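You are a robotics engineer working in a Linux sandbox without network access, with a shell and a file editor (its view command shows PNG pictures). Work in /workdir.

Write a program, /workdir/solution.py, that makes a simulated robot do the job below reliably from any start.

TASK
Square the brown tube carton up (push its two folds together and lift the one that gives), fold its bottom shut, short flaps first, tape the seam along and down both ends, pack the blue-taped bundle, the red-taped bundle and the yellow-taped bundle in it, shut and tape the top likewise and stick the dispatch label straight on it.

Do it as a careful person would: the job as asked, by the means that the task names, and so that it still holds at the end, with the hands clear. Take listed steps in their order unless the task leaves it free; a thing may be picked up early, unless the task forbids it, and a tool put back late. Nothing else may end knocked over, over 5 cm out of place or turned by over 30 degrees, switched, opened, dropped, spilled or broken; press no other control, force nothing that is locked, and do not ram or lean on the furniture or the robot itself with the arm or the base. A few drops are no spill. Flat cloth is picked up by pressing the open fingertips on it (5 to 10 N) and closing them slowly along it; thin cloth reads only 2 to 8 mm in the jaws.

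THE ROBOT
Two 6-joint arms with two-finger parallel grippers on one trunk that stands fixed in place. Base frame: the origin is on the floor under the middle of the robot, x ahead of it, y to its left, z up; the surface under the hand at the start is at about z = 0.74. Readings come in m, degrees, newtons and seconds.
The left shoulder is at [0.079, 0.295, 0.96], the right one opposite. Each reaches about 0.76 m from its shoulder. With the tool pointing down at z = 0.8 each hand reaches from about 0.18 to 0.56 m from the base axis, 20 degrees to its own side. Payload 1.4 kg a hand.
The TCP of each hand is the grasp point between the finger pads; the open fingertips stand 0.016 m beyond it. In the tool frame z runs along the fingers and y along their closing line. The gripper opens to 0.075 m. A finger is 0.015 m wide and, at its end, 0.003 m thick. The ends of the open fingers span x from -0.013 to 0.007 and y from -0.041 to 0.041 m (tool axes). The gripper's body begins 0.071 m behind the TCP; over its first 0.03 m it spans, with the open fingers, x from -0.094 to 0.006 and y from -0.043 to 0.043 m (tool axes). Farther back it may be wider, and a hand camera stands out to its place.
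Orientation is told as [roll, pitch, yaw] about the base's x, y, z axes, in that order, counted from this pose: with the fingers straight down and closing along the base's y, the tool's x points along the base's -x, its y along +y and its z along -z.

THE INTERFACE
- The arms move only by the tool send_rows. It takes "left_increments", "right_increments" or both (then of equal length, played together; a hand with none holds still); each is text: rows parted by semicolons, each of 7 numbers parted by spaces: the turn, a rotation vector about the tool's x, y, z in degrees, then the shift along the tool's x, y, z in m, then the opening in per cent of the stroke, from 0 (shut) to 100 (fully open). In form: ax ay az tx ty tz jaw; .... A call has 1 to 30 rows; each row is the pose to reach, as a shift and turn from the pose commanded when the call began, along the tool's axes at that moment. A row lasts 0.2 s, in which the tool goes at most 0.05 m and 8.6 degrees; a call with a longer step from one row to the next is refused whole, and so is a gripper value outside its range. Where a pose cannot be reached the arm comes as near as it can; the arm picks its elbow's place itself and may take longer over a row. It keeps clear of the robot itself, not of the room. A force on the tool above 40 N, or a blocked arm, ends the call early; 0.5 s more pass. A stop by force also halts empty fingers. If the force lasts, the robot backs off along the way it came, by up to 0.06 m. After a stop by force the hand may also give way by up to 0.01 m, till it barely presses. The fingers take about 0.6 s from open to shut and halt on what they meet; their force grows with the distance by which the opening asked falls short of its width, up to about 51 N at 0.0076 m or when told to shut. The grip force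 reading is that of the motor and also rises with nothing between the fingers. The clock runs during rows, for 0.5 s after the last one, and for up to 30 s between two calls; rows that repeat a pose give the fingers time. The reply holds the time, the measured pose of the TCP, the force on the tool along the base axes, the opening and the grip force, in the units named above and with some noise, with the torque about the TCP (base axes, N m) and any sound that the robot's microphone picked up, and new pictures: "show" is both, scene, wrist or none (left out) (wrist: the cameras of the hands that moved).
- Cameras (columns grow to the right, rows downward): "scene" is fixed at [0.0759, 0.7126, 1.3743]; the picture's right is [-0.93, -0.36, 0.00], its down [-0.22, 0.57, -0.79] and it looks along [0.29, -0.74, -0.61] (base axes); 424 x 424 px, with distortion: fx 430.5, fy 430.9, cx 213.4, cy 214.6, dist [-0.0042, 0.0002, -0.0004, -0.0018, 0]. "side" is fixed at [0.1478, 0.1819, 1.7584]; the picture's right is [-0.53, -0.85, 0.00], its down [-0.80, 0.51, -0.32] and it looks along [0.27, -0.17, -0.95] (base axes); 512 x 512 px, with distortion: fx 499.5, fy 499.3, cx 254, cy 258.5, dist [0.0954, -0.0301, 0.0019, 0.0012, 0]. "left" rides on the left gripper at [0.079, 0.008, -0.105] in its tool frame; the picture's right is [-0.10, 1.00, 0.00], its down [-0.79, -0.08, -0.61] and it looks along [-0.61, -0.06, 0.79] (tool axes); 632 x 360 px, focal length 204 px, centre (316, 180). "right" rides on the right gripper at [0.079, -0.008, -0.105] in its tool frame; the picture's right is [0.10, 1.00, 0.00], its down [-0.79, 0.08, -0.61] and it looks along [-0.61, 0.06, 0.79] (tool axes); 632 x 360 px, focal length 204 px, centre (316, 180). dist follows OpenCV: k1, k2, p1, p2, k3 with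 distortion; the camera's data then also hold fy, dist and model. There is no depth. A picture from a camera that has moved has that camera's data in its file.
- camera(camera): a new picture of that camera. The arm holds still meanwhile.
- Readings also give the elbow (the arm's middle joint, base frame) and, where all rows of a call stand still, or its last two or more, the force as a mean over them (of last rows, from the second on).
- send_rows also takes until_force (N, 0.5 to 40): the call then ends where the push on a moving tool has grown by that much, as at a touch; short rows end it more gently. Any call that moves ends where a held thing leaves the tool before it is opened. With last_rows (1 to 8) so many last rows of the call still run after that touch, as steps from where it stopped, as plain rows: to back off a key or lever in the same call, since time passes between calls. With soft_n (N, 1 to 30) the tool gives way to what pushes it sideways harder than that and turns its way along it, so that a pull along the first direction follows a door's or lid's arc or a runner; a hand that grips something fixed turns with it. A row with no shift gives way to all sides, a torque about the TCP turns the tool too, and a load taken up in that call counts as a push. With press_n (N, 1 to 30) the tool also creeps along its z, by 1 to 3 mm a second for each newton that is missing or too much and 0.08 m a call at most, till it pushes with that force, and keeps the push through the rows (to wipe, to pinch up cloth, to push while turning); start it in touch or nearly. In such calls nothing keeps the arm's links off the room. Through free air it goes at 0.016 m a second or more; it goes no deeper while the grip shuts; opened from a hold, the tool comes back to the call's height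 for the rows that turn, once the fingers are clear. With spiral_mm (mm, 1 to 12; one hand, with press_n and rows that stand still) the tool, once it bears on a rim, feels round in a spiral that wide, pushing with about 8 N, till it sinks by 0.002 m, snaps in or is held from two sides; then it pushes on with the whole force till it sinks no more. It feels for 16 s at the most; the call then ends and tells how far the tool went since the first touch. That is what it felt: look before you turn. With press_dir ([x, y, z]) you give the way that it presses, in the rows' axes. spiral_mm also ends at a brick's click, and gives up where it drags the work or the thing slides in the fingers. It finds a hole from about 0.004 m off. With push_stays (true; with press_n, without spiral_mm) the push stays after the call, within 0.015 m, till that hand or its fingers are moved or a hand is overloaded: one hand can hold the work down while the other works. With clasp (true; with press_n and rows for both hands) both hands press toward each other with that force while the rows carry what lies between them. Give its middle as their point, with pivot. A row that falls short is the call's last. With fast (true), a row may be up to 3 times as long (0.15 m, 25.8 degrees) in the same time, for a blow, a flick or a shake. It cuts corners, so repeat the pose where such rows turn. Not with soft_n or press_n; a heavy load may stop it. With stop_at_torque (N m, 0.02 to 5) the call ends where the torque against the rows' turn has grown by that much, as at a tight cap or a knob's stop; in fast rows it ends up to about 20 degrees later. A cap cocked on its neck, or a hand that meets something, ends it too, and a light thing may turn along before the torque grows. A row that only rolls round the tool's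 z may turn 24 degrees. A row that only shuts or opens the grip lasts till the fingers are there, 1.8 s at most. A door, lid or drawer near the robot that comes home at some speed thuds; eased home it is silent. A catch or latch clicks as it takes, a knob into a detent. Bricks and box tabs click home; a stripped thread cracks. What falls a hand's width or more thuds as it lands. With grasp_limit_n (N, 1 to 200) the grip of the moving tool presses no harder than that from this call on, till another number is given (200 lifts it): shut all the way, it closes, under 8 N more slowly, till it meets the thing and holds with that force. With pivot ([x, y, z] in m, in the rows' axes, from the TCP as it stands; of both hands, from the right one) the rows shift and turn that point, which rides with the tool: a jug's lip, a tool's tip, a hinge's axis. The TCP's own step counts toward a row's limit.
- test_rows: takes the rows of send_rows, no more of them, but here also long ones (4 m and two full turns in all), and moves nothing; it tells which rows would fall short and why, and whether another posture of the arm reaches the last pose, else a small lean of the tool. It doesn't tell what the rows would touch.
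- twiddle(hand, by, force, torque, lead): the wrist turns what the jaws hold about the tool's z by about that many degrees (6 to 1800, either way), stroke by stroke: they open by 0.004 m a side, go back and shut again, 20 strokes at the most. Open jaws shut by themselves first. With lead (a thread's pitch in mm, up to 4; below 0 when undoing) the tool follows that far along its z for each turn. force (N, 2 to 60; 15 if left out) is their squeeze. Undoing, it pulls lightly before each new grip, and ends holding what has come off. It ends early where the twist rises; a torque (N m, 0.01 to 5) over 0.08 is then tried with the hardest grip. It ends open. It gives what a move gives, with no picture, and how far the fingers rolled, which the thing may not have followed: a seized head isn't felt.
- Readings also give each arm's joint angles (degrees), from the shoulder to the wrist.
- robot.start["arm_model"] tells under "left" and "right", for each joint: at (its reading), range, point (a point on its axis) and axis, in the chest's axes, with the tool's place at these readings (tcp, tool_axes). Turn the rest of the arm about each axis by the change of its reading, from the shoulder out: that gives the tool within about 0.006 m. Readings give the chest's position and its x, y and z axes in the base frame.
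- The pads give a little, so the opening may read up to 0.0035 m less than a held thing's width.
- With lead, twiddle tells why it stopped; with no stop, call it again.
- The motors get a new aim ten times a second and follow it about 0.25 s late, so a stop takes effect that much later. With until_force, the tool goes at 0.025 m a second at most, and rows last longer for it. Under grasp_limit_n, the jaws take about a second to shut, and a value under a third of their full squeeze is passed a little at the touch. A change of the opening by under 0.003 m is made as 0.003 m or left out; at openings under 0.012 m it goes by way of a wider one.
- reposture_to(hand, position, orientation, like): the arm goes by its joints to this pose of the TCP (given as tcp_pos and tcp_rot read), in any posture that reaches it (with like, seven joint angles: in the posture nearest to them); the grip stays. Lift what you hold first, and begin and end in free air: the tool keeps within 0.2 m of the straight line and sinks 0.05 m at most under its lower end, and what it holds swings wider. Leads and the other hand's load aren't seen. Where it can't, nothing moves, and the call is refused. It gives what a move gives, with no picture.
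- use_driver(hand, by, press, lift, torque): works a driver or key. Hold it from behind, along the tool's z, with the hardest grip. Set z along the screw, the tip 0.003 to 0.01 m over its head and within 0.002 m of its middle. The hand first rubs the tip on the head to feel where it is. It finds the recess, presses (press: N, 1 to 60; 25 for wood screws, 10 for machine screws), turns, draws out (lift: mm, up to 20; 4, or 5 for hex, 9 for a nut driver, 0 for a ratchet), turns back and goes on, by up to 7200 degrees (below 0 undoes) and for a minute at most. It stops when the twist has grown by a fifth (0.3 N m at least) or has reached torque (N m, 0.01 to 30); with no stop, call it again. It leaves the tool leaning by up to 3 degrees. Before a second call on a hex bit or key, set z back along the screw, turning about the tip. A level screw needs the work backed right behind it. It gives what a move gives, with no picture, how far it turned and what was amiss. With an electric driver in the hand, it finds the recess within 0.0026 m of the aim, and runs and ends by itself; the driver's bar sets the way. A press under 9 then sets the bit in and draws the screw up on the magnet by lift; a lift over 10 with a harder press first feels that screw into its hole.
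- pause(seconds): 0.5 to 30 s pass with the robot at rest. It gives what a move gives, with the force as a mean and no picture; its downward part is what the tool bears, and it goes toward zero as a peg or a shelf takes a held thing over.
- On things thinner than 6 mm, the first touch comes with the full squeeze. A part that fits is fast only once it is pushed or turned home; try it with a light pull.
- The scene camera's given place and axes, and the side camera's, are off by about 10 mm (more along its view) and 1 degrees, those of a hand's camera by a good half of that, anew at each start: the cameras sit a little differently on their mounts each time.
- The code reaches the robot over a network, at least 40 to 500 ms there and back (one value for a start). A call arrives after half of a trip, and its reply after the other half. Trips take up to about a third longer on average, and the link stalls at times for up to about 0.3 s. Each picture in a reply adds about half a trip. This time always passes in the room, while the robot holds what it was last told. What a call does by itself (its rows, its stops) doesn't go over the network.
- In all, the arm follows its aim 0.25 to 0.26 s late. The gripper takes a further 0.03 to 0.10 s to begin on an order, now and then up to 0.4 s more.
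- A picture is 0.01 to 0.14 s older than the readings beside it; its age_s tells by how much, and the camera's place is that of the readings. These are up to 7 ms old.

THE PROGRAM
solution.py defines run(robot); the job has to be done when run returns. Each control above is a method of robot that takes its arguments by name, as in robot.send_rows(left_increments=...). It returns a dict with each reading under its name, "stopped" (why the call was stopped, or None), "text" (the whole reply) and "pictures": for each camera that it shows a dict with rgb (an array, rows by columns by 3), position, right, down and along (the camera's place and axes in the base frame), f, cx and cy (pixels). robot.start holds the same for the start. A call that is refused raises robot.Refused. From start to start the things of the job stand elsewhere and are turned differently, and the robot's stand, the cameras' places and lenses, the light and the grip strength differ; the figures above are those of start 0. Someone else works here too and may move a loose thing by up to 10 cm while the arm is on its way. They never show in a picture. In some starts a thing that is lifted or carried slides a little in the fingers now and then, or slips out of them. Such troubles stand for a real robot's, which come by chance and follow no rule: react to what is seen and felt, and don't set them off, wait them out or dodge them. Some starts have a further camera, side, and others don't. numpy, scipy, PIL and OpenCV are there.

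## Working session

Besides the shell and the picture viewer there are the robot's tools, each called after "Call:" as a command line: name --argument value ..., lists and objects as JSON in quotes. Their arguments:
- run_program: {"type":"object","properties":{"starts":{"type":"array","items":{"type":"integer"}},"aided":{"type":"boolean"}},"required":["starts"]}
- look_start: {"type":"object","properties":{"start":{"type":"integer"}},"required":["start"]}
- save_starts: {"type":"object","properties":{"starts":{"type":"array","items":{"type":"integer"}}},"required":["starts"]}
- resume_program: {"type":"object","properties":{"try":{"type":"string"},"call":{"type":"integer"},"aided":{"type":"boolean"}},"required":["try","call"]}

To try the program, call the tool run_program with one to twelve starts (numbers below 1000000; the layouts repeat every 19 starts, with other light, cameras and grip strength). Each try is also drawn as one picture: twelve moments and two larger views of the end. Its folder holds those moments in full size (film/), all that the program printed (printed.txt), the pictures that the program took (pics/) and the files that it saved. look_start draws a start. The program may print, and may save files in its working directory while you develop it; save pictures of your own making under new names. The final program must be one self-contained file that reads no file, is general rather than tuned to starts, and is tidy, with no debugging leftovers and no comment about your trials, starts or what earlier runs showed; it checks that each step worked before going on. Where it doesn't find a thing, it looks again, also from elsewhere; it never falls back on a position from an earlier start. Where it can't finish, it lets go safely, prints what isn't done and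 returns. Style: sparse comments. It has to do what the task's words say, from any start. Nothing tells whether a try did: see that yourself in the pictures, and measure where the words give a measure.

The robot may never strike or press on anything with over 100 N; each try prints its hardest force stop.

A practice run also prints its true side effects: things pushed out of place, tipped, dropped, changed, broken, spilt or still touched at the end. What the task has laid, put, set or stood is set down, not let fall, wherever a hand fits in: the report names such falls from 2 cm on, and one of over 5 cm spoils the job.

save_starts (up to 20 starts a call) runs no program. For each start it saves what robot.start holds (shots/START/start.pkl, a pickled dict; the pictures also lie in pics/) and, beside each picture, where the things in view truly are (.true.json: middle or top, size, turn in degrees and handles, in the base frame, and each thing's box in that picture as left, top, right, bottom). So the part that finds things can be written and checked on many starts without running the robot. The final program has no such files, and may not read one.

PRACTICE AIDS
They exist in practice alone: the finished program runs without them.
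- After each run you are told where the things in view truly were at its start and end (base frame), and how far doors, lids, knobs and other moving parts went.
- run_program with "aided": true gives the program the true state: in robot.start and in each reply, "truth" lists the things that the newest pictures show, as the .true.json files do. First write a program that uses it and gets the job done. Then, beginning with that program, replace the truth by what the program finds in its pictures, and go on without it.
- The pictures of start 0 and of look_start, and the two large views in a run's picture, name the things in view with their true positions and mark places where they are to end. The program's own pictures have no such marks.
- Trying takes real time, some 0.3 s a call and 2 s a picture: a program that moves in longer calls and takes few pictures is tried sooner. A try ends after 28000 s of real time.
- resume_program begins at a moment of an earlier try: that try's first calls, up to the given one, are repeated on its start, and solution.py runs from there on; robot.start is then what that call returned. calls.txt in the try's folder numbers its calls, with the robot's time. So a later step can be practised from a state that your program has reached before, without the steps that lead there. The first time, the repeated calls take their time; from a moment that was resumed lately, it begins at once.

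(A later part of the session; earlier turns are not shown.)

```bash
cd /workdir; cat src/80_closing.py | head -c 29000
```

```text
# ---------------------------------------------------------------- folding the flaps

FOLDING_SPOTS = dict(x=(0.28, 0.39, 0.58), y=(-0.2, 0.02, 0.25), yaw=(65, 97, 125))
TAPING_SPOTS = dict(x=(0.28, 0.44, 0.62), y=(-0.32, -0.04, 0.25), yaw=(100, 145, 185))


class Folding(Opening):
    suspect = ()

    @plan(swing=(-20, 0, 20), lean=(66, 72, 76), along=(-0.02, 0, 0.02))
    def creasing(self, carton, k, c):
        hand, R = "left" if k else "right", carton.wall(k).R @ aim(c.swing, c.lean)

        def edge(angle):
            return with_point(EDGE, carton.flap(k, angle) @ vec(0, c.along, FLAP - 0.002), R)

        arm = self.stance(hand, edge(column(0, 0, 40, 80)).moved(z=column(0.04, 0, 0, 0)))
        ease = least(self.ease(arm), 10 + self.ease(arm, avoid=[*carton.walls(), carton.leaf(1), carton.leaf(3)]))
        return SimpleNamespace(ease=ease, hand=hand, edge=edge, ready={hand: (edge(carton.flaps[k]).moved(z=0.04), 0)})

    def crease(self, k):
        """From across the carton, the fingers' sloping edge bears down on a short flap, which slides inward along it."""
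        m = self.prepare(self.creasing, k)
        hand, first = m.hand, self.carton.flaps[k]
        angles = np.linspace(first, 82, 9)
        down = m.edge(angles)
        self.move(0.1, **{hand: m.edge(first).moved(z=0.008)})
        self.move(0.05, **{hand: pushing(hand, down, np.interp(angles - first, (0, 10, 35), (3, 5, 7))[:, None] * down.R[:, 0], EDGE)})
        jammed = norm(self.felt(hand, EDGE)) > 11
        self.move(0.1, **{hand: [m.edge(vec(65, 45, 25)), m.edge(10).moved(z=0.04)]})
        if jammed:
            self.suspect = (1, 3)
            raise Trouble("a short flap has caught on a long one")
        self.bend(**{OTHER[hand]: 52})
        self.review([hand], *self.guesses())

    def bend(self, **angles):
        self.place(self.carton.but(flaps=[angles.get(name, angle) for name, angle in zip(SIDES, self.carton.flaps)]))

    # ------------------------------------------------------------ the long flaps, pinched

    def pinching(self, carton, k, hand, c, last):
        side, first = 1 if (k == 3) == (hand == "left") else -1, carton.flaps[k]

        def grip(angle, at=carton.at):
            return pinch(carton.but(at=at).flap(k, angle), side * c.along, 0.058, -side, c.lean)

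        arm = self.stance(hand, grip(first + column(0, 0, 0.5, 1) * (last - first)).along(z=column(-0.045, 0, 0, 0)), 20)
        ease = self.ease(arm, avoid=[carton.leaf(4 - k)], touch=[*carton.walls(), carton.leaf(0), carton.leaf(2)])
        return SimpleNamespace(ease=ease, k=k, hand=hand, grip=grip, ready={hand: (grip(first).along(z=-0.045), 40)})

    def roll(self, m, angles, down):
        self.move(0.05, 20, **{m.hand: pushing(m.hand, m.grip(vec(*angles), self.carton.at), -np.reshape(down, (-1, 1)) * UP)})
        if not 0.001 < self.width(m.hand) < 0.008:
            raise Trouble("the flap is not in the fingers")

    def nip(self, m):
        self.move(0.06, **{m.hand: m.grip(self.carton.flaps[m.k])})
        self.grip(m.hand, 0)
        self.roll(m, [self.carton.flaps[m.k]], 0)

    def leave(self, m, angle):
        pose = m.grip(angle, self.carton.at)
        self.move(0.05, 20, **{m.hand: pose})
        self.grip(m.hand, 30)
        self.move(0.08, **{m.hand: pose.along(z=-0.045)})
        self.bend(**{SIDES[m.k]: angle})
        self.review([m.hand], *self.guesses())

    @plan(lean=(40, 74, 95), along=(0.07, 0.088, 0.1), swing=(-8, 0, 18), last=(56, 75, 75))
    def trapping(self, carton, c):
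        def across(angle, lean, out=0.0):
            return with_point(LENS, carton.flap(2, angle).moved(z=CARD) @ vec(0.002 + out, -0.015, 0.058), carton.frame.R @ aim(c.swing, lean))

        m = self.pinching(carton, 3, "left", c, c.last)
        m.across, m.away = across, across(90, 46).moved(*np.moveaxis(toward(carton.at, column(0, -0.05), column(0.015, 0.03), column(0.03, 0.1)), -1, 0))
        right = self.stance("right", across(column(40, 70, 100, 100), column(72, 78, 40, 40), column(0.035, 0, 0, 0)))
        m.ease = least(m.ease, 8 + self.ease(self.stance("left", m.grip(column(0, 0, 0, 40))), right), self.ease(self.stance("right", m.away)))
        m.ready["right"] = (across(carton.flaps[2] - 8, 72, 0.03), 0)
        return m

    def trap(self):
        """The right hand holds both short flaps down, with its tip and its camera, while the left rolls the far flap over them."""
        m = self.prepare(self.trapping)
        self.nip(m)
        angles, leans, forces = np.array([(40, 72, 0), (55, 75, 3), (70, 78, 4), (85, 78, 4), (90, 62, 4), (95, 46, 5), (100, 40, 5)], float).T
        self.move(0.05, 20, right=pushing("right", m.across(angles, leans), -forces[:, None] * self.carton.flap(2, angles).R[..., 0], LENS))
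        self.roll(m, np.linspace(self.carton.flaps[3], 40, 5), 7)
        self.move(0.1, right=m.away)
        self.roll(m, (*np.linspace(48, m.c.last, 4), m.c.last, 50, 42), (7, 8, 9, 9, 9, 5, 2.5))
        self.bend(left=86, right=86)
        self.leave(m, 32)

    @plan(lean=(20, 74, 95), along=(0.04, 0.088, 0.1), last=(56, 68, 68))
    def rolling(self, carton, k, hand, c):
        return self.pinching(carton, k, hand, c, c.last)

    def roll_in(self, k, hand):
        m = self.prepare(self.rolling, k, hand)
        self.nip(m)
        self.roll(m, (*np.linspace(self.carton.flaps[k], m.c.last, 8), m.c.last, 50, 40), (6, 8, *[9] * 7, 5, 2))
        self.leave(m, 30)

    @plan(lean=(10, 74, 95), along=(0.02, 0.088, 0.1))
    def spreading(self, carton, k, hand, c):
        return self.pinching(carton, k, hand, c, -30)

    def spread(self, k, hand):
        """Bends a long flap outward, out of the short flaps' way."""
        m = self.prepare(self.spreading, k, hand)
        self.nip(m)
        self.roll(m, (0, -10, -20, -30, -30, -15), (3, 5, 7, 7, 7, 3))
        self.suspect = tuple(set(self.suspect) - {k})
        self.leave(m, -5)

    @plan(lean=(10, 74, 95), along=(0.03, 0.088, 0.1))
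    def hauling(self, carton, k, hand, goal, c):
        angle = 48 * (carton.flaps[k] > 15)
        m, on_way = self.pinching(carton, k, hand, c, angle), carton.but(at=carton.at.blend(goal, column(0.25, 0.5, 0.75, 1)))
        arms = self.stance(hand, m.grip(angle, on_way.at)), self.stance(hand, m.grip(carton.flaps[k], goal).along(z=column(0, -0.045)), 30)
        m.ease, m.angle = least(m.ease, *map(self.ease, arms), self.room(on_way.bulk(0.06)), self.support(on_way.bulk()) + 25), angle
        return m

    def haul(self, k, hand, goal):
        """Takes the carton along by a flap; an open tube would be drawn askew, so it is carried."""
        m = self.prepare(self.hauling, k, hand, goal)
        lifted = not m.angle and not self.carton.sealed
        self.nip(m)
        for _ in range(3):
            at = self.carton.at
            far, turned = at.gap(goal)
            if far < 0.008 and turned < 2.5:
                break
            pull = 5.0 * self.carton.sealed * unit(goal.p - at.p) * min(1.0, far / 0.01) + (1.0 if lifted else -2.5) * UP
            on_way = m.grip(m.angle, at.blend(goal, np.linspace(0, 1, 9))).moved(z=0.015 * lifted)
            self.move(0.06, 20, **{hand: pushing(hand, on_way, pull)})
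            self.place(self.carton.but(at=goal))
            self.roll(m, [m.angle], 0 if lifted else 2.5)
            grip, tool, angle = goal.inv() @ m.grip(m.angle, goal), self.tool(hand), self.carton.flaps[k]
            yaw = (tool @ grip.inv()).yaw
            self.place(self.carton.but(at=spot(*(tool.p - rz(yaw) @ grip.p)[:2], yaw)))
            self.bend(**{SIDES[k]: m.angle})
            if not self.inspect([hand], 1.5):
                raise Trouble("the carton has not followed")
            self.bend(**{SIDES[k]: angle})
        self.leave(m, self.carton.flaps[k])

    def stands_well(self, uses, enough=5, **ranges):
        """Tells whether the open carton's spot suits these uses; if not, hauls it to a better one."""
        eases = {(k, hand): self.best(self.hauling, self.carton, k, hand, self.carton.at).ease for k in (3, 1) for hand in HANDS}
        k, hand = (3, "left") if eases[3, "left"] > 5 else max(eases, key=eases.get)
        return self.well_placed(uses, enough, self.hauling, self.haul, k, hand, **ranges)

    @plan(along=(-0.06, 0, 0.06, 2), left_swing=(-88, 45, 88, 1), right_swing=(-88, 45, 88, 1), left_lean=(15, 40, 70), right_lean=(15, 40, 70))
    def flattening(self, carton, c):
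        def tip(hand, share, out=0.0):
            k, along, R = (3, c.along, aim(180 + c.left_swing, c.left_lean)) if hand == "left" else (1, -c.along, aim(180 + c.right_swing, c.right_lean))
            flap = carton.flap(k, carton.flaps[k] + share * (90 - carton.flaps[k]))
            return with_point(TIP, flap @ vec(0.005 + out, along, 0.052), carton.wall(k).R @ R), -flap.R[..., 0]

        arms = [self.stance(hand, tip(hand, column(0, 0, 1), column(0.025, 0, 0))[0]) for hand in HANDS]
        return SimpleNamespace(ease=self.ease(*arms, touch=carton.boxes()), tip=tip, ready={hand: (tip(hand, 0, 0.025)[0], 0) for hand in HANDS})

    def flatten(self):
        """Pressed right down from both sides at once, the long flaps spring back less far."""
        m = self.prepare(self.flattening)
        shares, forces = column(0, 0.2, 0.4, 0.6, 0.8, 1, 1, 1, 0.7, 0.45, 0.3), column(0, 2.5, 5, 7, 8, 10, 13, 13, 5, 1.5, 0)
        paths = {hand: m.tip(hand, shares) for hand in HANDS}
        self.move(0.05, **{hand: [pushing(hand, pose, forces[..., None] * inward), m.tip(hand, 0.3, 0.035)[0]] for hand, (pose, inward) in paths.items()})
        self.bend(near=50, far=50)
        self.review(HANDS, *self.guesses())

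    def folding_uses(self, carton):
        creased = carton.but(at=carton.at.turned(rz(0 if carton.sealed else -5)), flaps=CREASED)
        return [(self.creasing, carton, 2), (self.creasing, carton, 0), (self.trapping, creased)]


# ---------------------------------------------------------------- taping

NOSE = ROLLER + GUN_MIDDLE * UP
GUN_UPRIGHT = np.array([[-1.0, 0, 0], [0, 0, 1], [0, 1, 0]])

# Where the roller's axis is when it touches an end wall or the top, and how far down the ends it goes.
END, TOP, LOWEST = LENGTH / 2 + CARD + 0.012, CARD / 2 + 0.012, -0.058

# The roller's way: place along the seam, height, the gun's tilt, and the push along and down. It rounds the edges lightly.
ONTO_THE_END = [(-END - 0.015, LOWEST, 75, 0, 0), (-END, LOWEST, 75, 1, 0), (-END, LOWEST, 75, 5.2, 0), (-END, -0.028, 75, 5.2, 0)]
OFF_THE_END = [(-END, -0.028, 75, 1, 0), (-END - 0.015, -0.028, 75, 0, 0)]
UP_THE_END = [(-END, -0.007, 75, 5.2, 0)]
ONTO_THE_TOP = [(-END, -0.005, 75, 1, 0), (-END, 0.009, 75, 0, 0), (-0.128, TOP + 0.004, 75, 0, 0), (-0.114, TOP + 0.004, 74, 0, 0),
                (-0.11, TOP, 73, 0, 1), (-0.105, TOP, 73, 0, 7.5), (-0.065, TOP, 72, 0, 7.5), (-0.025, TOP, 70, 0, 7.5)]
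ALONG_THE_TOP = [(0.02, TOP, 60, 0, 7.5), (0.06, TOP, 48, 0, 7.5), (0.1, TOP, 35, 0, 7.5)]
OVER_THE_EDGE = [(0.116, TOP, 32, 0, 7), (0.116, TOP, 32, 0, 1), (0.133, TOP + 0.002, 30, 0, 0), (END + 0.008, 0.004, 30, 0, 0), (END + 0.008, -0.012, 30, 0, 0)]
ROUND_THE_EDGE = [(END, -0.012, 30, -1, 0), (END, -0.014, 30, -5.7, 0), (END, -0.026, 30, -5.7, 0)]
DOWN_THE_END = [(END, LOWEST, 30, -5.7, 0)]
CUTTING = [(END, LOWEST, tilt, -5, 0) for tilt in (44, 52, 58, 64)]

# The left fingers gather the long flaps: their height, their push and their opening.
GATHERING = [(0.062, 0, 100), (0.045, 6, 100), (0.035, 9, 75), (0.025, 11, 58), (0.015, 11, 45), (0.008, 11, 35)]
GUN_SPOTS = dict(x=(0.22, 0.75), y=(-0.65, 0.0), yaw=(0, 150))


def gun_grip(backward, lean, along=-0.061):
    return Pose(vec(along, -0.017, GUN_MIDDLE - 0.006), aim(180 * backward, lean))


class Taping(Folding):
    @plan(along=(-0.14, -0.072, -0.07, 8), lean=(-5, 10, 50))
    def turning(self, at, goal, c):
        grip, on_way = gun_grip(False, c.lean, c.along), at.blend(goal, column(0, 0, 0.33, 0.66, 1, 1))
        arm = self.stance("right", on_way.moved(z=column(0.05, 0, 0, 0, 0, 0.05)) @ grip, GUN.jaw)
        boxes = GUN.boxes(at.blend(goal, column(0.33, 0.66, 1)))
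        clear = [8 + 1000 * self.carton.bulk(FLAP).distance(box.points((3, 2, 1))).min(-1) for box in boxes]
        ease = least(self.ease(arm, avoid=self.boxes["carton"], without=[GUN.name]) + 5, *clear, *[self.room(box, [GUN.name]) for box in boxes],
                     self.support(Box(on_way, (-0.03, -0.04, 0), (0.09, 0.05, 0))))
        return SimpleNamespace(ease=ease, grip=grip, ready={"right": ((at @ grip).moved(z=0.05), GUN.jaw)})

    @plan(lean=(-12, 0, 12))
    def wielding(self, at, c):
        grip = gun_grip(True, c.lean)
        arm = self.stance("right", at.moved(z=column(0.1, 0)) @ grip, GUN.jaw)
        ease = self.ease(arm, avoid=self.boxes["carton"], without=[GUN.name])
        return SimpleNamespace(ease=ease, grip=grip, ready={"right": ((at @ grip).moved(z=0.06), GUN.jaw)})

    def turn_gun(self, goal):
        """Draws the gun along the table by its handle."""
        grip = self.grasp(GUN, self.turning, goal).grip
        at = self.at[GUN.name]
        self.hold("right", grip, GUN.balls, GUN.weight / 3)
        self.move(0.05, 20, right=at.blend(goal, np.linspace(0, 1, 5)) @ grip)
        self.hold("right")
        self.exact(0.003, right=goal @ grip)
        self.lay(GUN, goal)

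    def gun_spot(self, uses, yaw):
        wished = (*self.at[GUN.name].p[:2], yaw)
        return self.best_spot(uses, **{name: (low, wish, high) for (name, (low, high)), wish in zip(GUN_SPOTS.items(), wished)})

    def bring_gun(self, goal):
        """Where one draw will not do, it takes two."""
        at = self.at[GUN.name]
        direct = self.best(self.turning, at, goal).ease
        if direct < 0:
            halfway, ease = self.gun_spot(lambda via: [(self.turning, at, via), (self.turning, via, goal)], at.yaw)
            if ease > direct + 3:
                self.turn_gun(halfway)
        self.turn_gun(goal)

    def take_gun(self, lean):
        """Taping needs the hand the other way round on the handle than the gun's place allows, so it is turned first."""
        at, held = self.at[GUN.name], plan(lean=(lean, lean, lean))(lambda at, c: self.wielding(at, c))
        ease = self.best(held, at).ease
        if ease < 6:
            goal, better = self.gun_spot(lambda goal: [(self.turning, at, goal), (held, goal)], 65)
            if better < 0:
                goal, better = self.gun_spot(lambda goal: [(self.turning, goal, goal), (held, goal)], 65)
            if better > ease + 4:
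                self.bring_gun(goal)
        self.lift(GUN, self.wielding, lean=(lean, lean, lean))

    @plan(lean=(-12, 0, 12), astride_at=(0.05, 0.06, 0.085), astride_swing=(-25, 0, 25), astride_lean=(30, 40, 72),
          aside_at=(-0.03, 0.01, 0.04), aside_swing=(-15, 30, 75), aside_lean=(20, 35, 72))
    def taping(self, carton, c):
        frame, grip = carton.frame, self.grips.get(GUN.name) or gun_grip(True, c.lean)
        held = np.column_stack([gun_grip(True, np.mean(c.lean)).inv() @ GUN.balls[:, :3], GUN.balls[:, 3]])

        def gun(x, z, tilt, y=0.0):
            return frame @ with_point(NOSE, vec(x, y, np.maximum(z, LOWEST + 0.011 * carton.sealed)), ry(-np.asarray(tilt)) @ GUN_UPRIGHT) @ grip

        def astride(z):
            off_middle = FLAP * (sin(carton.flaps[3]) - sin(carton.flaps[1])) / 2 * np.clip(z / 0.045, 0, 1)
            return frame @ with_point(TIP, vec(c.astride_at, off_middle, z), aim(180 + c.astride_swing, c.astride_lean))

        def aside(z, y=-0.02):
            return frame @ with_point(TIP, vec(c.aside_at, y, z), aim(90 + c.aside_swing, c.aside_lean))

        early = self.stance("right", gun(column(-0.175, -END, -0.122, -0.03), column(0, LOWEST, TOP, TOP), column(75, 75, 72, 70)), 29, held)
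        late = self.stance("right", gun(column(-0.03, 0.04, 0.1, END, END, END + 0.035), column(TOP, TOP, TOP, LOWEST, LOWEST, -0.05), column(70, 55, 35, 30, 57, 57)), 29, held)
        ease = least(self.ease(early, self.stance("left", astride(column(0.09, 0.005, 0.005, 0.03)), 50)),
                     self.ease(late, self.stance("left", aside(column(0.04, 0.04, 0, 0, 0, 0), column(-0.085, -0.085, *[-0.02] * 4)))))
        return SimpleNamespace(ease=ease, gun=gun, astride=astride, aside=aside, roller=grip.inv() @ NOSE,
                               ready={"right": (gun(-0.175, 0, 75), 0), "left": (astride(0.09), 100)})

    def pressed(self, m, way):
        x, z, tilt, along, down = np.array(way, float).T
        y = np.where(np.hypot(along, down) > 2, *self.trim[::-1]) - self.off_seam
        return pushing("right", m.gun(x, z, tilt, y), toward(self.carton.at, self.firmness * along, 0, -down), m.roller)

    def draw(self, m, way, speed=0.035):
        """Leads the roller along a way, steering out its sideways error. Gives the sounds: tape rips as it is laid, and snaps when cut or torn."""
        self.sounds = []
        for step in way:
            self.move(speed, 15, right=self.pressed(m, [step]))
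            error = (self.carton.frame.inv() @ self.tool("right") @ m.roller)[1] + self.off_seam
            self.trim[int(np.hypot(*step[3:]) > 2)] -= np.clip(0.6 * error, -0.006, 0.006)
        return self.sounds

    def sight_gun(self):
        """How far to the side of its reckoned place the left camera, looking along the seam, sees the gun."""
        views, gun, frame = self.views_of_load("right", "left"), self.tool("right") @ self.grips[GUN.name].inv(), self.carton.frame
        roll = adjust(lambda v: GUN.shapes(gun.moved(*v)), np.zeros(3), (0.008,) * 3, views, (14, 7, 4, 3))
        seam = frame.inv() @ self.fit(self.carton, views, 1, (8, 5, 3)).carton.frame @ vec(-END, 0, 0)
        return np.clip(roll.values @ frame.R[:, 1] - seam[1], -0.012, 0.012) if roll.matched > 12 else 0.0

    def follow(self, m, axis, touched):
        """Takes the carton to be where the roller touches it: it may have slid, and the reckoning is a little off."""
        error = (self.carton.frame.inv() @ self.tool("right") @ m.roller)[axis] - touched
        self.place(self.carton.but(at=self.carton.at.along(*np.clip(error, -0.012, (0.05, 0, 0.012)) * np.eye(3)[axis])))
        return self.suited(self.taping, self.carton, m.c)

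    def straddle(self, step, *given, **paths):
        """The flaps may slip out from between the left fingers as they go down, which stops a move but does no harm."""
        try:
            step(*given, **paths)
        except Trouble as trouble:
            if "(left hand): the held thing left" not in str(trouble):
                raise
            self.anchor("left")
            step(*given, **paths)

    def tape(self):
        """The left hand holds the long flaps down, then the carton, while the right draws the gun up, along and down."""
        lean = self.best(self.taping, self.carton).c.lean
        self.take_gun(lean)
        self.lay_tape(lean)

    def start_strip(self, m):
        """The tape takes only where the roller is well in line with the seam."""
        seen = self.off_seam
        for self.off_seam in (seen, seen + 0.009, seen - 0.009):
            sounds = self.draw(m, ONTO_THE_END[:2]) + self.draw(m, ONTO_THE_END[2:], 0.022)
            if "rip" in sounds:
                return sounds
            self.draw(m, OFF_THE_END)
        self.firmness = min(1.3, self.firmness + 0.1)
        raise Trouble("the tape does not take")

    def lay_tape(self, lean):
        m, hold = self.prepare(self.taping, lean=lean), 14 if self.carton.sealed else 20
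        self.check_grip(GUN)
        m = self.suited(self.taping, self.carton, m.c)
        self.off_seam, self.trim = self.sight_gun(), np.zeros(2)
        for z, down, jaw in GATHERING if min(self.carton.flaps[1::2]) < 78 else [(0.012, 0, 35), (0.003, 5, 35)]:
            self.straddle(self.move, 0.05, jaw={"left": jaw}, left=pushing("left", m.astride(z), -down * UP))
        self.straddle(self.bear_down, "left", hold)
        foot, up = self.start_strip(m), self.draw(m, UP_THE_END, 0.02)
        m = self.follow(m, 0, -END)
        top = self.draw(m, ONTO_THE_TOP[:1])
        self.straddle(self.bear_down, "left", 12, self.pressed(m, ONTO_THE_TOP))
        top += self.draw(m, ONTO_THE_TOP[1:])
        if top.count("rip") < 2:
            raise Trouble("the tape does not take")
        self.straddle(self.move, 0.1, left=[m.astride(0.01), m.astride(0.05)])
        self.move(0.15, jaw={"left": 0}, left=m.aside(0.04, -0.085))
        self.place(self.carton.but(flaps=SHUT))
        self.inspect(["left"])
        top += self.draw(self.suited(self.taping, self.carton, m.c), ALONG_THE_TOP)
        m = self.follow(m, 2, TOP)
        self.move(0.1, left=[m.aside(0.025), m.aside(0.008), pushing("left", m.aside(0.002), -6 * UP)])
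        self.bear_down("left", hold, self.pressed(m, OVER_THE_EDGE + ROUND_THE_EDGE + DOWN_THE_END + CUTTING))
        top += self.draw(m, OVER_THE_EDGE)
        down, tail = self.draw(m, ROUND_THE_EDGE, 0.03), self.draw(m, DOWN_THE_END, 0.02)
        cut = any("snap" in self.draw(m, [step]) for step in CUTTING)
        self.draw(m, [(END, LOWEST, 52, 0, 0), (END + 0.035, LOWEST + 0.01, 57, 0, 0)])
        self.move(0.2, left=[m.aside(0.005), m.aside(0.05)])
        self.place(self.carton.but(at=spot(*self.carton.at.p[:2], self.carton.at.yaw)))
        laid = [part.count("rip") >= pieces for part, pieces in ((foot + up, 2), (top, 8), (down + tail, 2))]
        self.strip_whole = cut and all(laid) and "snap" not in up + top + down
        self.rest("left")
        self.lay(GUN, self.at[GUN.name])
        self.review(["left"], *self.guesses())
        if not self.taped():
            self.firmness = min(1.3, self.firmness + 0.1)
            raise Trouble("the tape does not run along the seam and down both ends")

    def taped(self):
        return self.strip_whole and min(self.carton.flaps) > 78

    def shut(self):
        left, near, right, far = self.carton.flaps
        if min(left, right) < 70:
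            k = 2 if right < 25 else 0 if left < 25 else None
            leaning = [n for n in (1, 3) if self.carton.flaps[n] > (-3 if n in self.suspect else 4.5)]
            if k is not None and leaning and max(near, far) < 25:
                hand = max(HANDS, key=lambda hand: self.best(self.spreading, self.carton, leaning[0], hand).ease)
                if self.stands_well(lambda carton: [(self.spreading, carton, leaning[0], hand)], 0, **FOLDING_SPOTS):
                    self.spread(leaning[0], hand)
            elif k is not None and far < 15:
                if self.stands_well(lambda carton: [(self.creasing, carton, k)], 0, **FOLDING_SPOTS):
                    self.crease(k)
            elif self.stands_well(lambda carton: [(self.trapping, carton)], 2, **FOLDING_SPOTS):
                self.trap()
        elif min(near, far) < 15:
            k = 1 if near < far else 3
            hand = max(HANDS, key=lambda hand: self.best(self.rolling, self.carton, k, hand).ease)
            if self.stands_well(lambda carton: [(self.rolling, carton, k, hand)], 2, **FOLDING_SPOTS):
                self.roll_in(k, hand)
        elif self.stands_well(lambda carton: [(self.taping, carton), (self.flattening, carton)], 5, **TAPING_SPOTS):
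            self.flatten() if sin(near) + sin(far) < 1.38 else self.tape()

    def folding_spot(self, lying, hand, *more):
        def uses(at):
            upright = Carton(at, 90, OPEN, lying.sealed)
            return [*self.folding_uses(upright), (self.standing, lying, hand, at), *[(method, upright) for method in more]]

        return self.best_spot(uses, **FOLDING_SPOTS)

    def raise_up(self, *more):
        if self.carton.corner < 68:
            return self.open_up()
        hand = "right" if self.best(self.grasping, self.carton, "right").ease > 5 else max(HANDS, key=lambda hand: self.best(self.grasping, self.carton, hand).ease)
        self.stand(hand, self.folding_spot(self.carton, hand, *more)[0])

    def stand_up(self, *more):
        self.persist(lambda: not isinstance(self.carton, Lying), lambda: self.raise_up(*more))

    def close(self):
        self.strip_whole, self.firmness, self.suspect = False, 1.1 if self.carton.sealed else 1.0, ()
        self.persist(self.taped, self.shut, 8)
```

```bash
cd /workdir; cat src/80_closing.py | tail -c +29001; cat src/90_packing.py src/95_run.py
```

```text
# ---------------------------------------------------------------- turning the carton over

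class Turning(Taping):
    @plan(swing=(-20, 10, 50), left_lean=(50, 65, 78), camera=EITHER, right_lean=(40, 55, 68))
    def toppling(self, carton, c):
        foot = carton.wall(3).along(CARD / 2, 0, -carton.height)

        def left(angle, height, out=0.0):
            return with_point(TIP, foot.turned(ry(angle)) @ vec(out, 0, height), foot.R @ aim(180 + c.swing, c.left_lean, 90 * sign(c.camera)))

        def right(angle, out=0.0):
            return with_point(TIP, foot.turned(ry(angle)) @ vec(-0.167 - out, 0, 0.155), foot.R @ ry(0.3 * angle) @ aim(0, c.right_lean))

        lying = Lying(carton.at.turned(rz(180)).along(y=0.2), 90, OPEN, True)
        lefts = left(column(0, 20, 45, 80, 82), column(0.045, 0.045, 0.15, 0.155, 0.24), column(0.03, 0, 0, 0, 0))
        ease = least(self.ease(self.stance("left", lefts), self.stance("right", right(column(0, 20, 45, 45, 45), column(0.03, 0, 0, 0, 0)), 90)),
                     self.room(Box(foot, (-0.17, -0.125, 0), (0.185, 0.125, 0.17))), self.room(Box(foot, (-0.1, -0.125, 0.1), (0.12, 0.125, 0.25))),
                     self.support(Box(foot, (0, -0.11, 0), (0.185, 0.11, 0))) + 5)
        return SimpleNamespace(ease=ease, left=left, right=right, lying=lying, ready={"left": (left(0, 0.045, 0.03), 0), "right": (right(0, 0.03), 90)})

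    def topple(self):
        """The right hand tips the carton over; the left first stops its foot, then catches it and lets it down."""
        m, upright = self.prepare(self.toppling), self.carton
        first = vec(0, 5, 10, 15, 20)
        self.move(0.05, left=m.left(0, 0.045, 0.003), right=m.right(0, 0.004))
        self.move(0.05, left=m.left(first, 0.045), right=m.right(first))
        self.move(0.12, left=[m.left(20, 0.045, 0.02), m.left(45, 0.15)])
        self.move(0.05, right=m.right(vec(25, 30, 35, 40, 45)))
        self.move(0.06, left=[m.left(vec(55, 65), 0.15), m.left(vec(72, 80), 0.155), m.left(82, 0.24)])
        self.place(m.lying)
        self.review(HANDS, upright)

    def lay_down(self):
        def uses(carton):
            return [(self.toppling, carton), (self.grasping, Lying(carton.at.turned(rz(180)).along(y=0.2), 90, OPEN, True), "right")]

        if self.well_placed(uses, 10, self.sliding, self.slide, x=(0.3, 0.43, 0.6), y=(-0.32, -0.13, 0.1), yaw=(140, 178, 215)):
            self.topple()

    def turn_over(self):
        self.persist(lambda: isinstance(self.carton, Lying), self.lay_down)


# ---------------------------------------------------------------- packing

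# The hand's way in: its place along the carton, its height over the table, and its shares of the lean and of the way to a slot.
WAY_IN = np.array([(-0.015, 0.265, 1, 0), (-0.015, 0.225, 1, 0), (0.004, 0.215, 0.75, 0), (0.002, 0.185, 0, 0), (0, 0.13, 0, 0),
                   (0, 0.09, 0, 0.46), (0, 0.055, 0, 1), (0, 0.036, 0, 1)])


class Packing(Turning):
    @plan(lean=(10, 20, 24), near_tilt=(3, 10, 17, 1), far_tilt=(-26, -18, -12, 1), middle_tilt=(-14, -2, 6, 1))
    def packing(self, carton, c):
        slots = (0.041, c.near_tilt), (-0.047, c.far_tilt), (-0.003, c.middle_tilt)

        def put(slot, along, height, leant, aside):
            across, tilt = slots[slot]
            return carton.at @ Pose(vec(along, aside * across, height), rx(aside * tilt) @ aim(180, leant * c.lean))

        above = self.stance("left", put(0, *WAY_IN[[0, 2, 3]].T[..., None]))
        inside = [self.stance("left", put(slot, *WAY_IN[6:].T[..., None])) for slot in range(3)]
        ease = least(*map(self.ease, [above, *inside]), *[15 + arm.gap(carton.leaf(k), FINGERS) for arm in inside for k in range(4)])
        return SimpleNamespace(ease=ease, put=put, ready={"left": (put(0, *WAY_IN[0]), 0)})

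    def put_in(self, bundle, slot):
        if self.best(self.taking, self.at[bundle.name], bundle, lean=(0, 0, 0)).ease < 5:
            self.park(bundle)
        self.lift(bundle, self.taking, bundle, lean=(0, 0, 0))
        m, meant = self.prepare(self.packing), self.grips[bundle.name]
        self.check_grip(bundle)
        way = (m.put(slot, *WAY_IN.T) @ meant.inv() @ self.grips[bundle.name]).listed()
        self.move(0.06, left=way[:-1])
        self.set_down(bundle, way[-1], 62)
        self.move(0.1, left=[way[-1].along(z=-0.04), m.put(slot, 0, vec(0.14, 0.2, 0.245), vec(0, 0.25, 0.75), 0)])
        if not self.shows_inside(bundle):
            self.look_for(bundle)
            raise Trouble("the %s is not in the carton" % bundle.name)
        self.packed.append(bundle.name)

    def advance_packing(self, bundle, slot):
        if self.carton.bulk().distance(self.at[bundle.name].p[None] + 0.03 * UP) < -0.01:
            self.stand_by(self.best(self.packing, self.carton))
            if self.shows_inside(bundle):
                del self.boxes[bundle.name]
                return self.packed.append(bundle.name)
            self.look_for(bundle)
        elif self.stands_well(lambda carton: [(self.packing, carton)], 3, **FOLDING_SPOTS):
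            self.put_in(bundle, slot)

    def shows_inside(self, bundle):
        points = self.carton.at @ vec(*np.meshgrid(np.arange(-0.1, 0.1, 0.005), np.arange(-0.075, 0.076, 0.005)), 0.035)
        return (evidence(self.shoot("left"), bundle.colour, points) > 0.3).sum() > 6

    def pack(self):
        self.packed = []
        for slot, bundle in enumerate(BUNDLES):
            self.persist(lambda: bundle.name in self.packed, lambda: self.advance_packing(bundle, slot))


# ---------------------------------------------------------------- labelling

LABEL_BALLS = np.array([(x, y, LABEL_HEIGHT - 0.008 - 0.35 * (x + 0.045), 0.016) for x in (-0.02, 0.01, 0.04) for y in (-0.024, 0, 0.024)])
NIPPED = vec(0.012 - LABEL_HALF[0], 0, 0)


class Labelling(Packing):
    @plan(swing=(-35, 0, 35, 8), lean=(58, 70, 80), camera=EITHER, end=EITHER, along=(-0.04, 0, 0.04, 8), pad_yaw=(-180, 0, 180, 0), pad_lean=(5, 35, 65))
    def labelling(self, carton, hand, c):
        place = carton.frame @ Pose(vec(c.along, 0.038, CARD / 2), rz(90 + 90 * sign(c.end)))

        def grip(lean, ahead=0.0, up=0.0):
            return with_point(TIP, NIPPED + vec(ahead, 0, up), aim(c.swing, lean, 90 * sign(c.camera)))

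        def taken(back=0.0, up=0.0):
            return self.at[LABEL.name] @ grip(c.lean, -back, LABEL_HEIGHT + up)

        def laid(ahead, up, slid=Pose()):
            return place @ slid.inv() @ grip(c.lean - 5, ahead - 0.005, up)

        def pad(up):
            return place @ with_point(TIP, vec(0.025, 0, up), aim(c.pad_yaw, c.pad_lean))

        taking = self.stance(hand, taken(column(0.035, 0, 0.04), column(0.01, 0, 0.07)), 35)
        laying = self.stance(hand, laid(column(0.02, 0, -0.04), column(0.09, 0.006, 0.025)))
        ease = least(self.ease(taking, avoid=[carton.bulk()], without=[LABEL.name]), 10 + laying.gap(carton.bulk(), FINGERS),
                     self.ease(laying, self.stance(OTHER[hand], pad(column(0.11, 0, 0)), 30)))
        return SimpleNamespace(ease=ease, grip=grip, taken=taken, laid=laid, pad=pad, place=place, ready={hand: (taken(0.035, 0.01), 35)})

    def label_shows(self, views, at):
        """The fit of a label that lies flat at about this pose, or None."""
        fit = adjust(lambda v: LABEL.shapes(at @ spot(*v, z=-LABEL_HEIGHT)), (0, 0, 0), (0.01, 0.01, 5), views, (20, 10, 5, 3))
        return fit if fit.share > 0.5 and fit.matched > 20 else None

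    def label_in_hand(self, hand, flat):
        """How the drooping label is shifted and turned in the fingers."""
        def sheet(v):
            at = flat @ spot(*v[:3], z=0) @ Pose(NIPPED, ry(v[3]) @ rx(v[4]))
            edges = [at @ vec(x, vec(-1, 1) * LABEL_HALF[1], -v[5] * x * x) for x in np.linspace(-0.012, 0.102, 4)]
            return [("white", [np.vstack(pair) for pair in zip(edges, edges[1:])])]

        other = OTHER[hand]
        self.peer(other, flat.p, slope=(45, 70, 89), distance=(0.17, 0.22, 0.4), avoid=self.wary(0.03))
        fit = adjust(sheet, (0, 0, 0, 0, 0, 1), (0.004, 0.004, 5, 8, 6, 1), self.views_of_load(hand, other, *self.fixed), (20, 10, 5, 3))
        return spot(*fit.values[:3], z=0) if fit.share > 0.6 and fit.matched > 20 else Pose()

    def take_label(self, hand, m):
        self.stand_by(m)
        if not self.check(LABEL, hand):
            return False
        self.exact(**{hand: m.taken()})
        self.grip(hand, 0)
        self.move(0.06, **{hand: m.taken(vec(0.01, 0.04, 0.05), vec(0.015, 0.07, 0.12))})
        self.hold(hand, m.grip(m.c.lean, up=LABEL_HEIGHT), LABEL_BALLS)
        if self.label_shows(self.views_of_load(hand, hand, *self.fixed), self.at[LABEL.name].moved(z=LABEL_HEIGHT)):
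            self.hold(hand)
            return False
        self.label = "in hand"
        return True

    def lay_label(self, hand, m):
        """One hand lays the label down, far end first, and lets go of it once the other presses on it."""
        other = OTHER[hand]
        self.go(hand, m.laid(0.02, 0.09), 0.15)
        self.grip(other, 30)
        slid = self.label_in_hand(hand, self.tool(hand) @ m.grip(90).inv())
        self.go(other, m.pad(0.11))
        self.inspect(HANDS)
        m = self.suited(self.labelling, self.carton, hand, m.c)
        self.label = "laid"
        self.hold(hand)
        self.move(0.04, **{hand: m.laid(vec(0.02, 0.017, 0.012, 0.006, 0), vec(0.09, 0.06, 0.04, 0.02, 0.006), slid)})
        self.move(0.06, **{other: [m.pad(0.03), m.pad(0.004), pushing(other, m.pad(0), -5 * UP)]})
        self.grip(hand, 20)
        self.move(0.04, **{hand: m.laid(vec(-0.025, -0.04), vec(0.012, 0.025), slid)})
        self.move(0.06, **{other: [m.pad(0.003), m.pad(0.09)]})
        self.rest(other, hand)

    def advance_label(self):
        carton = self.carton
        if self.label == "laid":
            return self.wipe(carton.frame @ self.label_place)
        if self.label == "on feeder":
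            self.labeller = max(HANDS, key=lambda hand: self.best(self.labelling, carton, hand).ease)
        hand, m = self.labeller, self.best(self.labelling, carton, self.labeller, **self.label_grip)
        if self.label == "on feeder" and m.ease < 5:
            for hand in HANDS:
                goal, ease = self.best_spot(lambda at: [(self.labelling, carton.but(at=at), hand), (self.sliding, carton, at)],
                                            x=(0.3, carton.at.p[0], 0.6), y=(-0.3, carton.at.p[1], 0.25), yaw=(100, carton.at.yaw % 360, 200))
                if ease > m.ease + 5:
                    return self.slide(goal)
        if self.label == "in hand" or self.take_label(self.labeller, m):
            self.label_grip = {name: getattr(m.c, name) for name in ("swing", "lean", "camera")}
            self.label_place = carton.frame.inv() @ m.place
            self.lay_label(self.labeller, m)

    def stick(self):
        self.label, self.label_grip = "on feeder", {}
        self.persist(lambda: self.label == "rubbed down", self.advance_label, 8)
        place = self.carton.frame @ self.label_place
        self.rest("left")
        self.peer("right", place.p, slope=(50, 75, 89), avoid=self.wary(0.03))
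        fit = self.label_shows(self.shoot("right", *self.fixed), place)
        if not fit or abs(fit.values[2]) > 8:
            raise Trouble("the label does not lie straight on the carton")

    @plan(turn=(-25, 0, 25), end=EITHER, lean=(-10, 15, 45), hold_at=(-0.1, 0, 0.1, 1), hold_yaw=(-180, 0, 180, 0), hold_lean=(10, 45, 65))
    def wiping(self, carton, hand, place, c):
        def pad(along, up):
            return place @ with_point(TIP, vec(along * sign(c.end), 0, up), aim(90 - 90 * sign(c.end) + c.turn, c.lean))

        def steady(up):
            return carton.frame @ with_point(TIP, vec(c.hold_at, -0.068, up), aim(c.hold_yaw, c.hold_lean))

        arms = self.stance(hand, pad(column(0.05, 0.05, -0.05), column(0.05, 0, 0)), 75), self.stance(OTHER[hand], steady(column(0.05, 0, 0)))
        return SimpleNamespace(ease=self.ease(*arms), pad=pad, steady=steady, ready={hand: (pad(0.045, 0.05), 25), OTHER[hand]: (steady(0.05), 0)})

    def wipe(self, place):
        """One hand steadies the carton while the other rubs the label down."""
        hand = max(HANDS, key=lambda hand: self.best(self.wiping, self.carton, hand, place).ease)
        other, m = OTHER[hand], self.best(self.wiping, self.carton, hand, place)
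        self.stand_by(m)
        self.move(0.08, **{other: [m.steady(0.006), pushing(other, m.steady(0.002), -5 * UP)]})
        self.bear_down(other, 10)
        for jaw in (25, 70):
            self.move(0.08, jaw={hand: jaw}, **{hand: [m.pad(0.048, 0.015), m.pad(0.048, 0.003)]})
            self.move(0.05, **{hand: [pushing(hand, m.pad(vec(0.048, -0.052), 0), -4 * UP), m.pad(-0.052, 0.015)]})
        self.move(0.08, **{hand: m.pad(0.045, 0.05), other: [m.steady(0.006), m.steady(0.05)]})
        self.label = "rubbed down"

    def gun_at_home(self):
        far, turned = self.at[GUN.name].gap(self.homes[GUN.name]) if GUN.name in self.homes else (0, 0)
        return far < 0.025 and turned < 12

    def finish(self):
        self.persist(self.gun_at_home, lambda: self.bring_gun(self.homes[GUN.name]))
        self.rest()

    def give_up(self):
        for step in (self.free_hands, self.finish):
            try:
                step()
            except (Trouble, self.robot.Refused):
                pass


# ---------------------------------------------------------------- the job

def run(robot):
    job = Labelling(robot)
    steps = [("find the things", job.survey), ("clear the work place", job.clear_table), ("square the carton up", job.square_up),
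             ("stand it bottom up", job.stand_up), ("shut and tape the bottom", job.close), ("turn the carton over", job.turn_over),
             ("stand it top up", lambda: job.stand_up(job.packing)), ("pack the bundles", job.pack), ("shut and tape the top", job.close),
             ("stick the label on", job.stick), ("put the tape gun back", job.finish)]
    for k, (_, step) in enumerate(steps):
        try:
            step()
        except (Trouble, robot.Refused) as trouble:
            print("Not done: %s. Reason: %s." % ("; ".join(name for name, _ in steps[k:]), trouble))
            return job.give_up()
```

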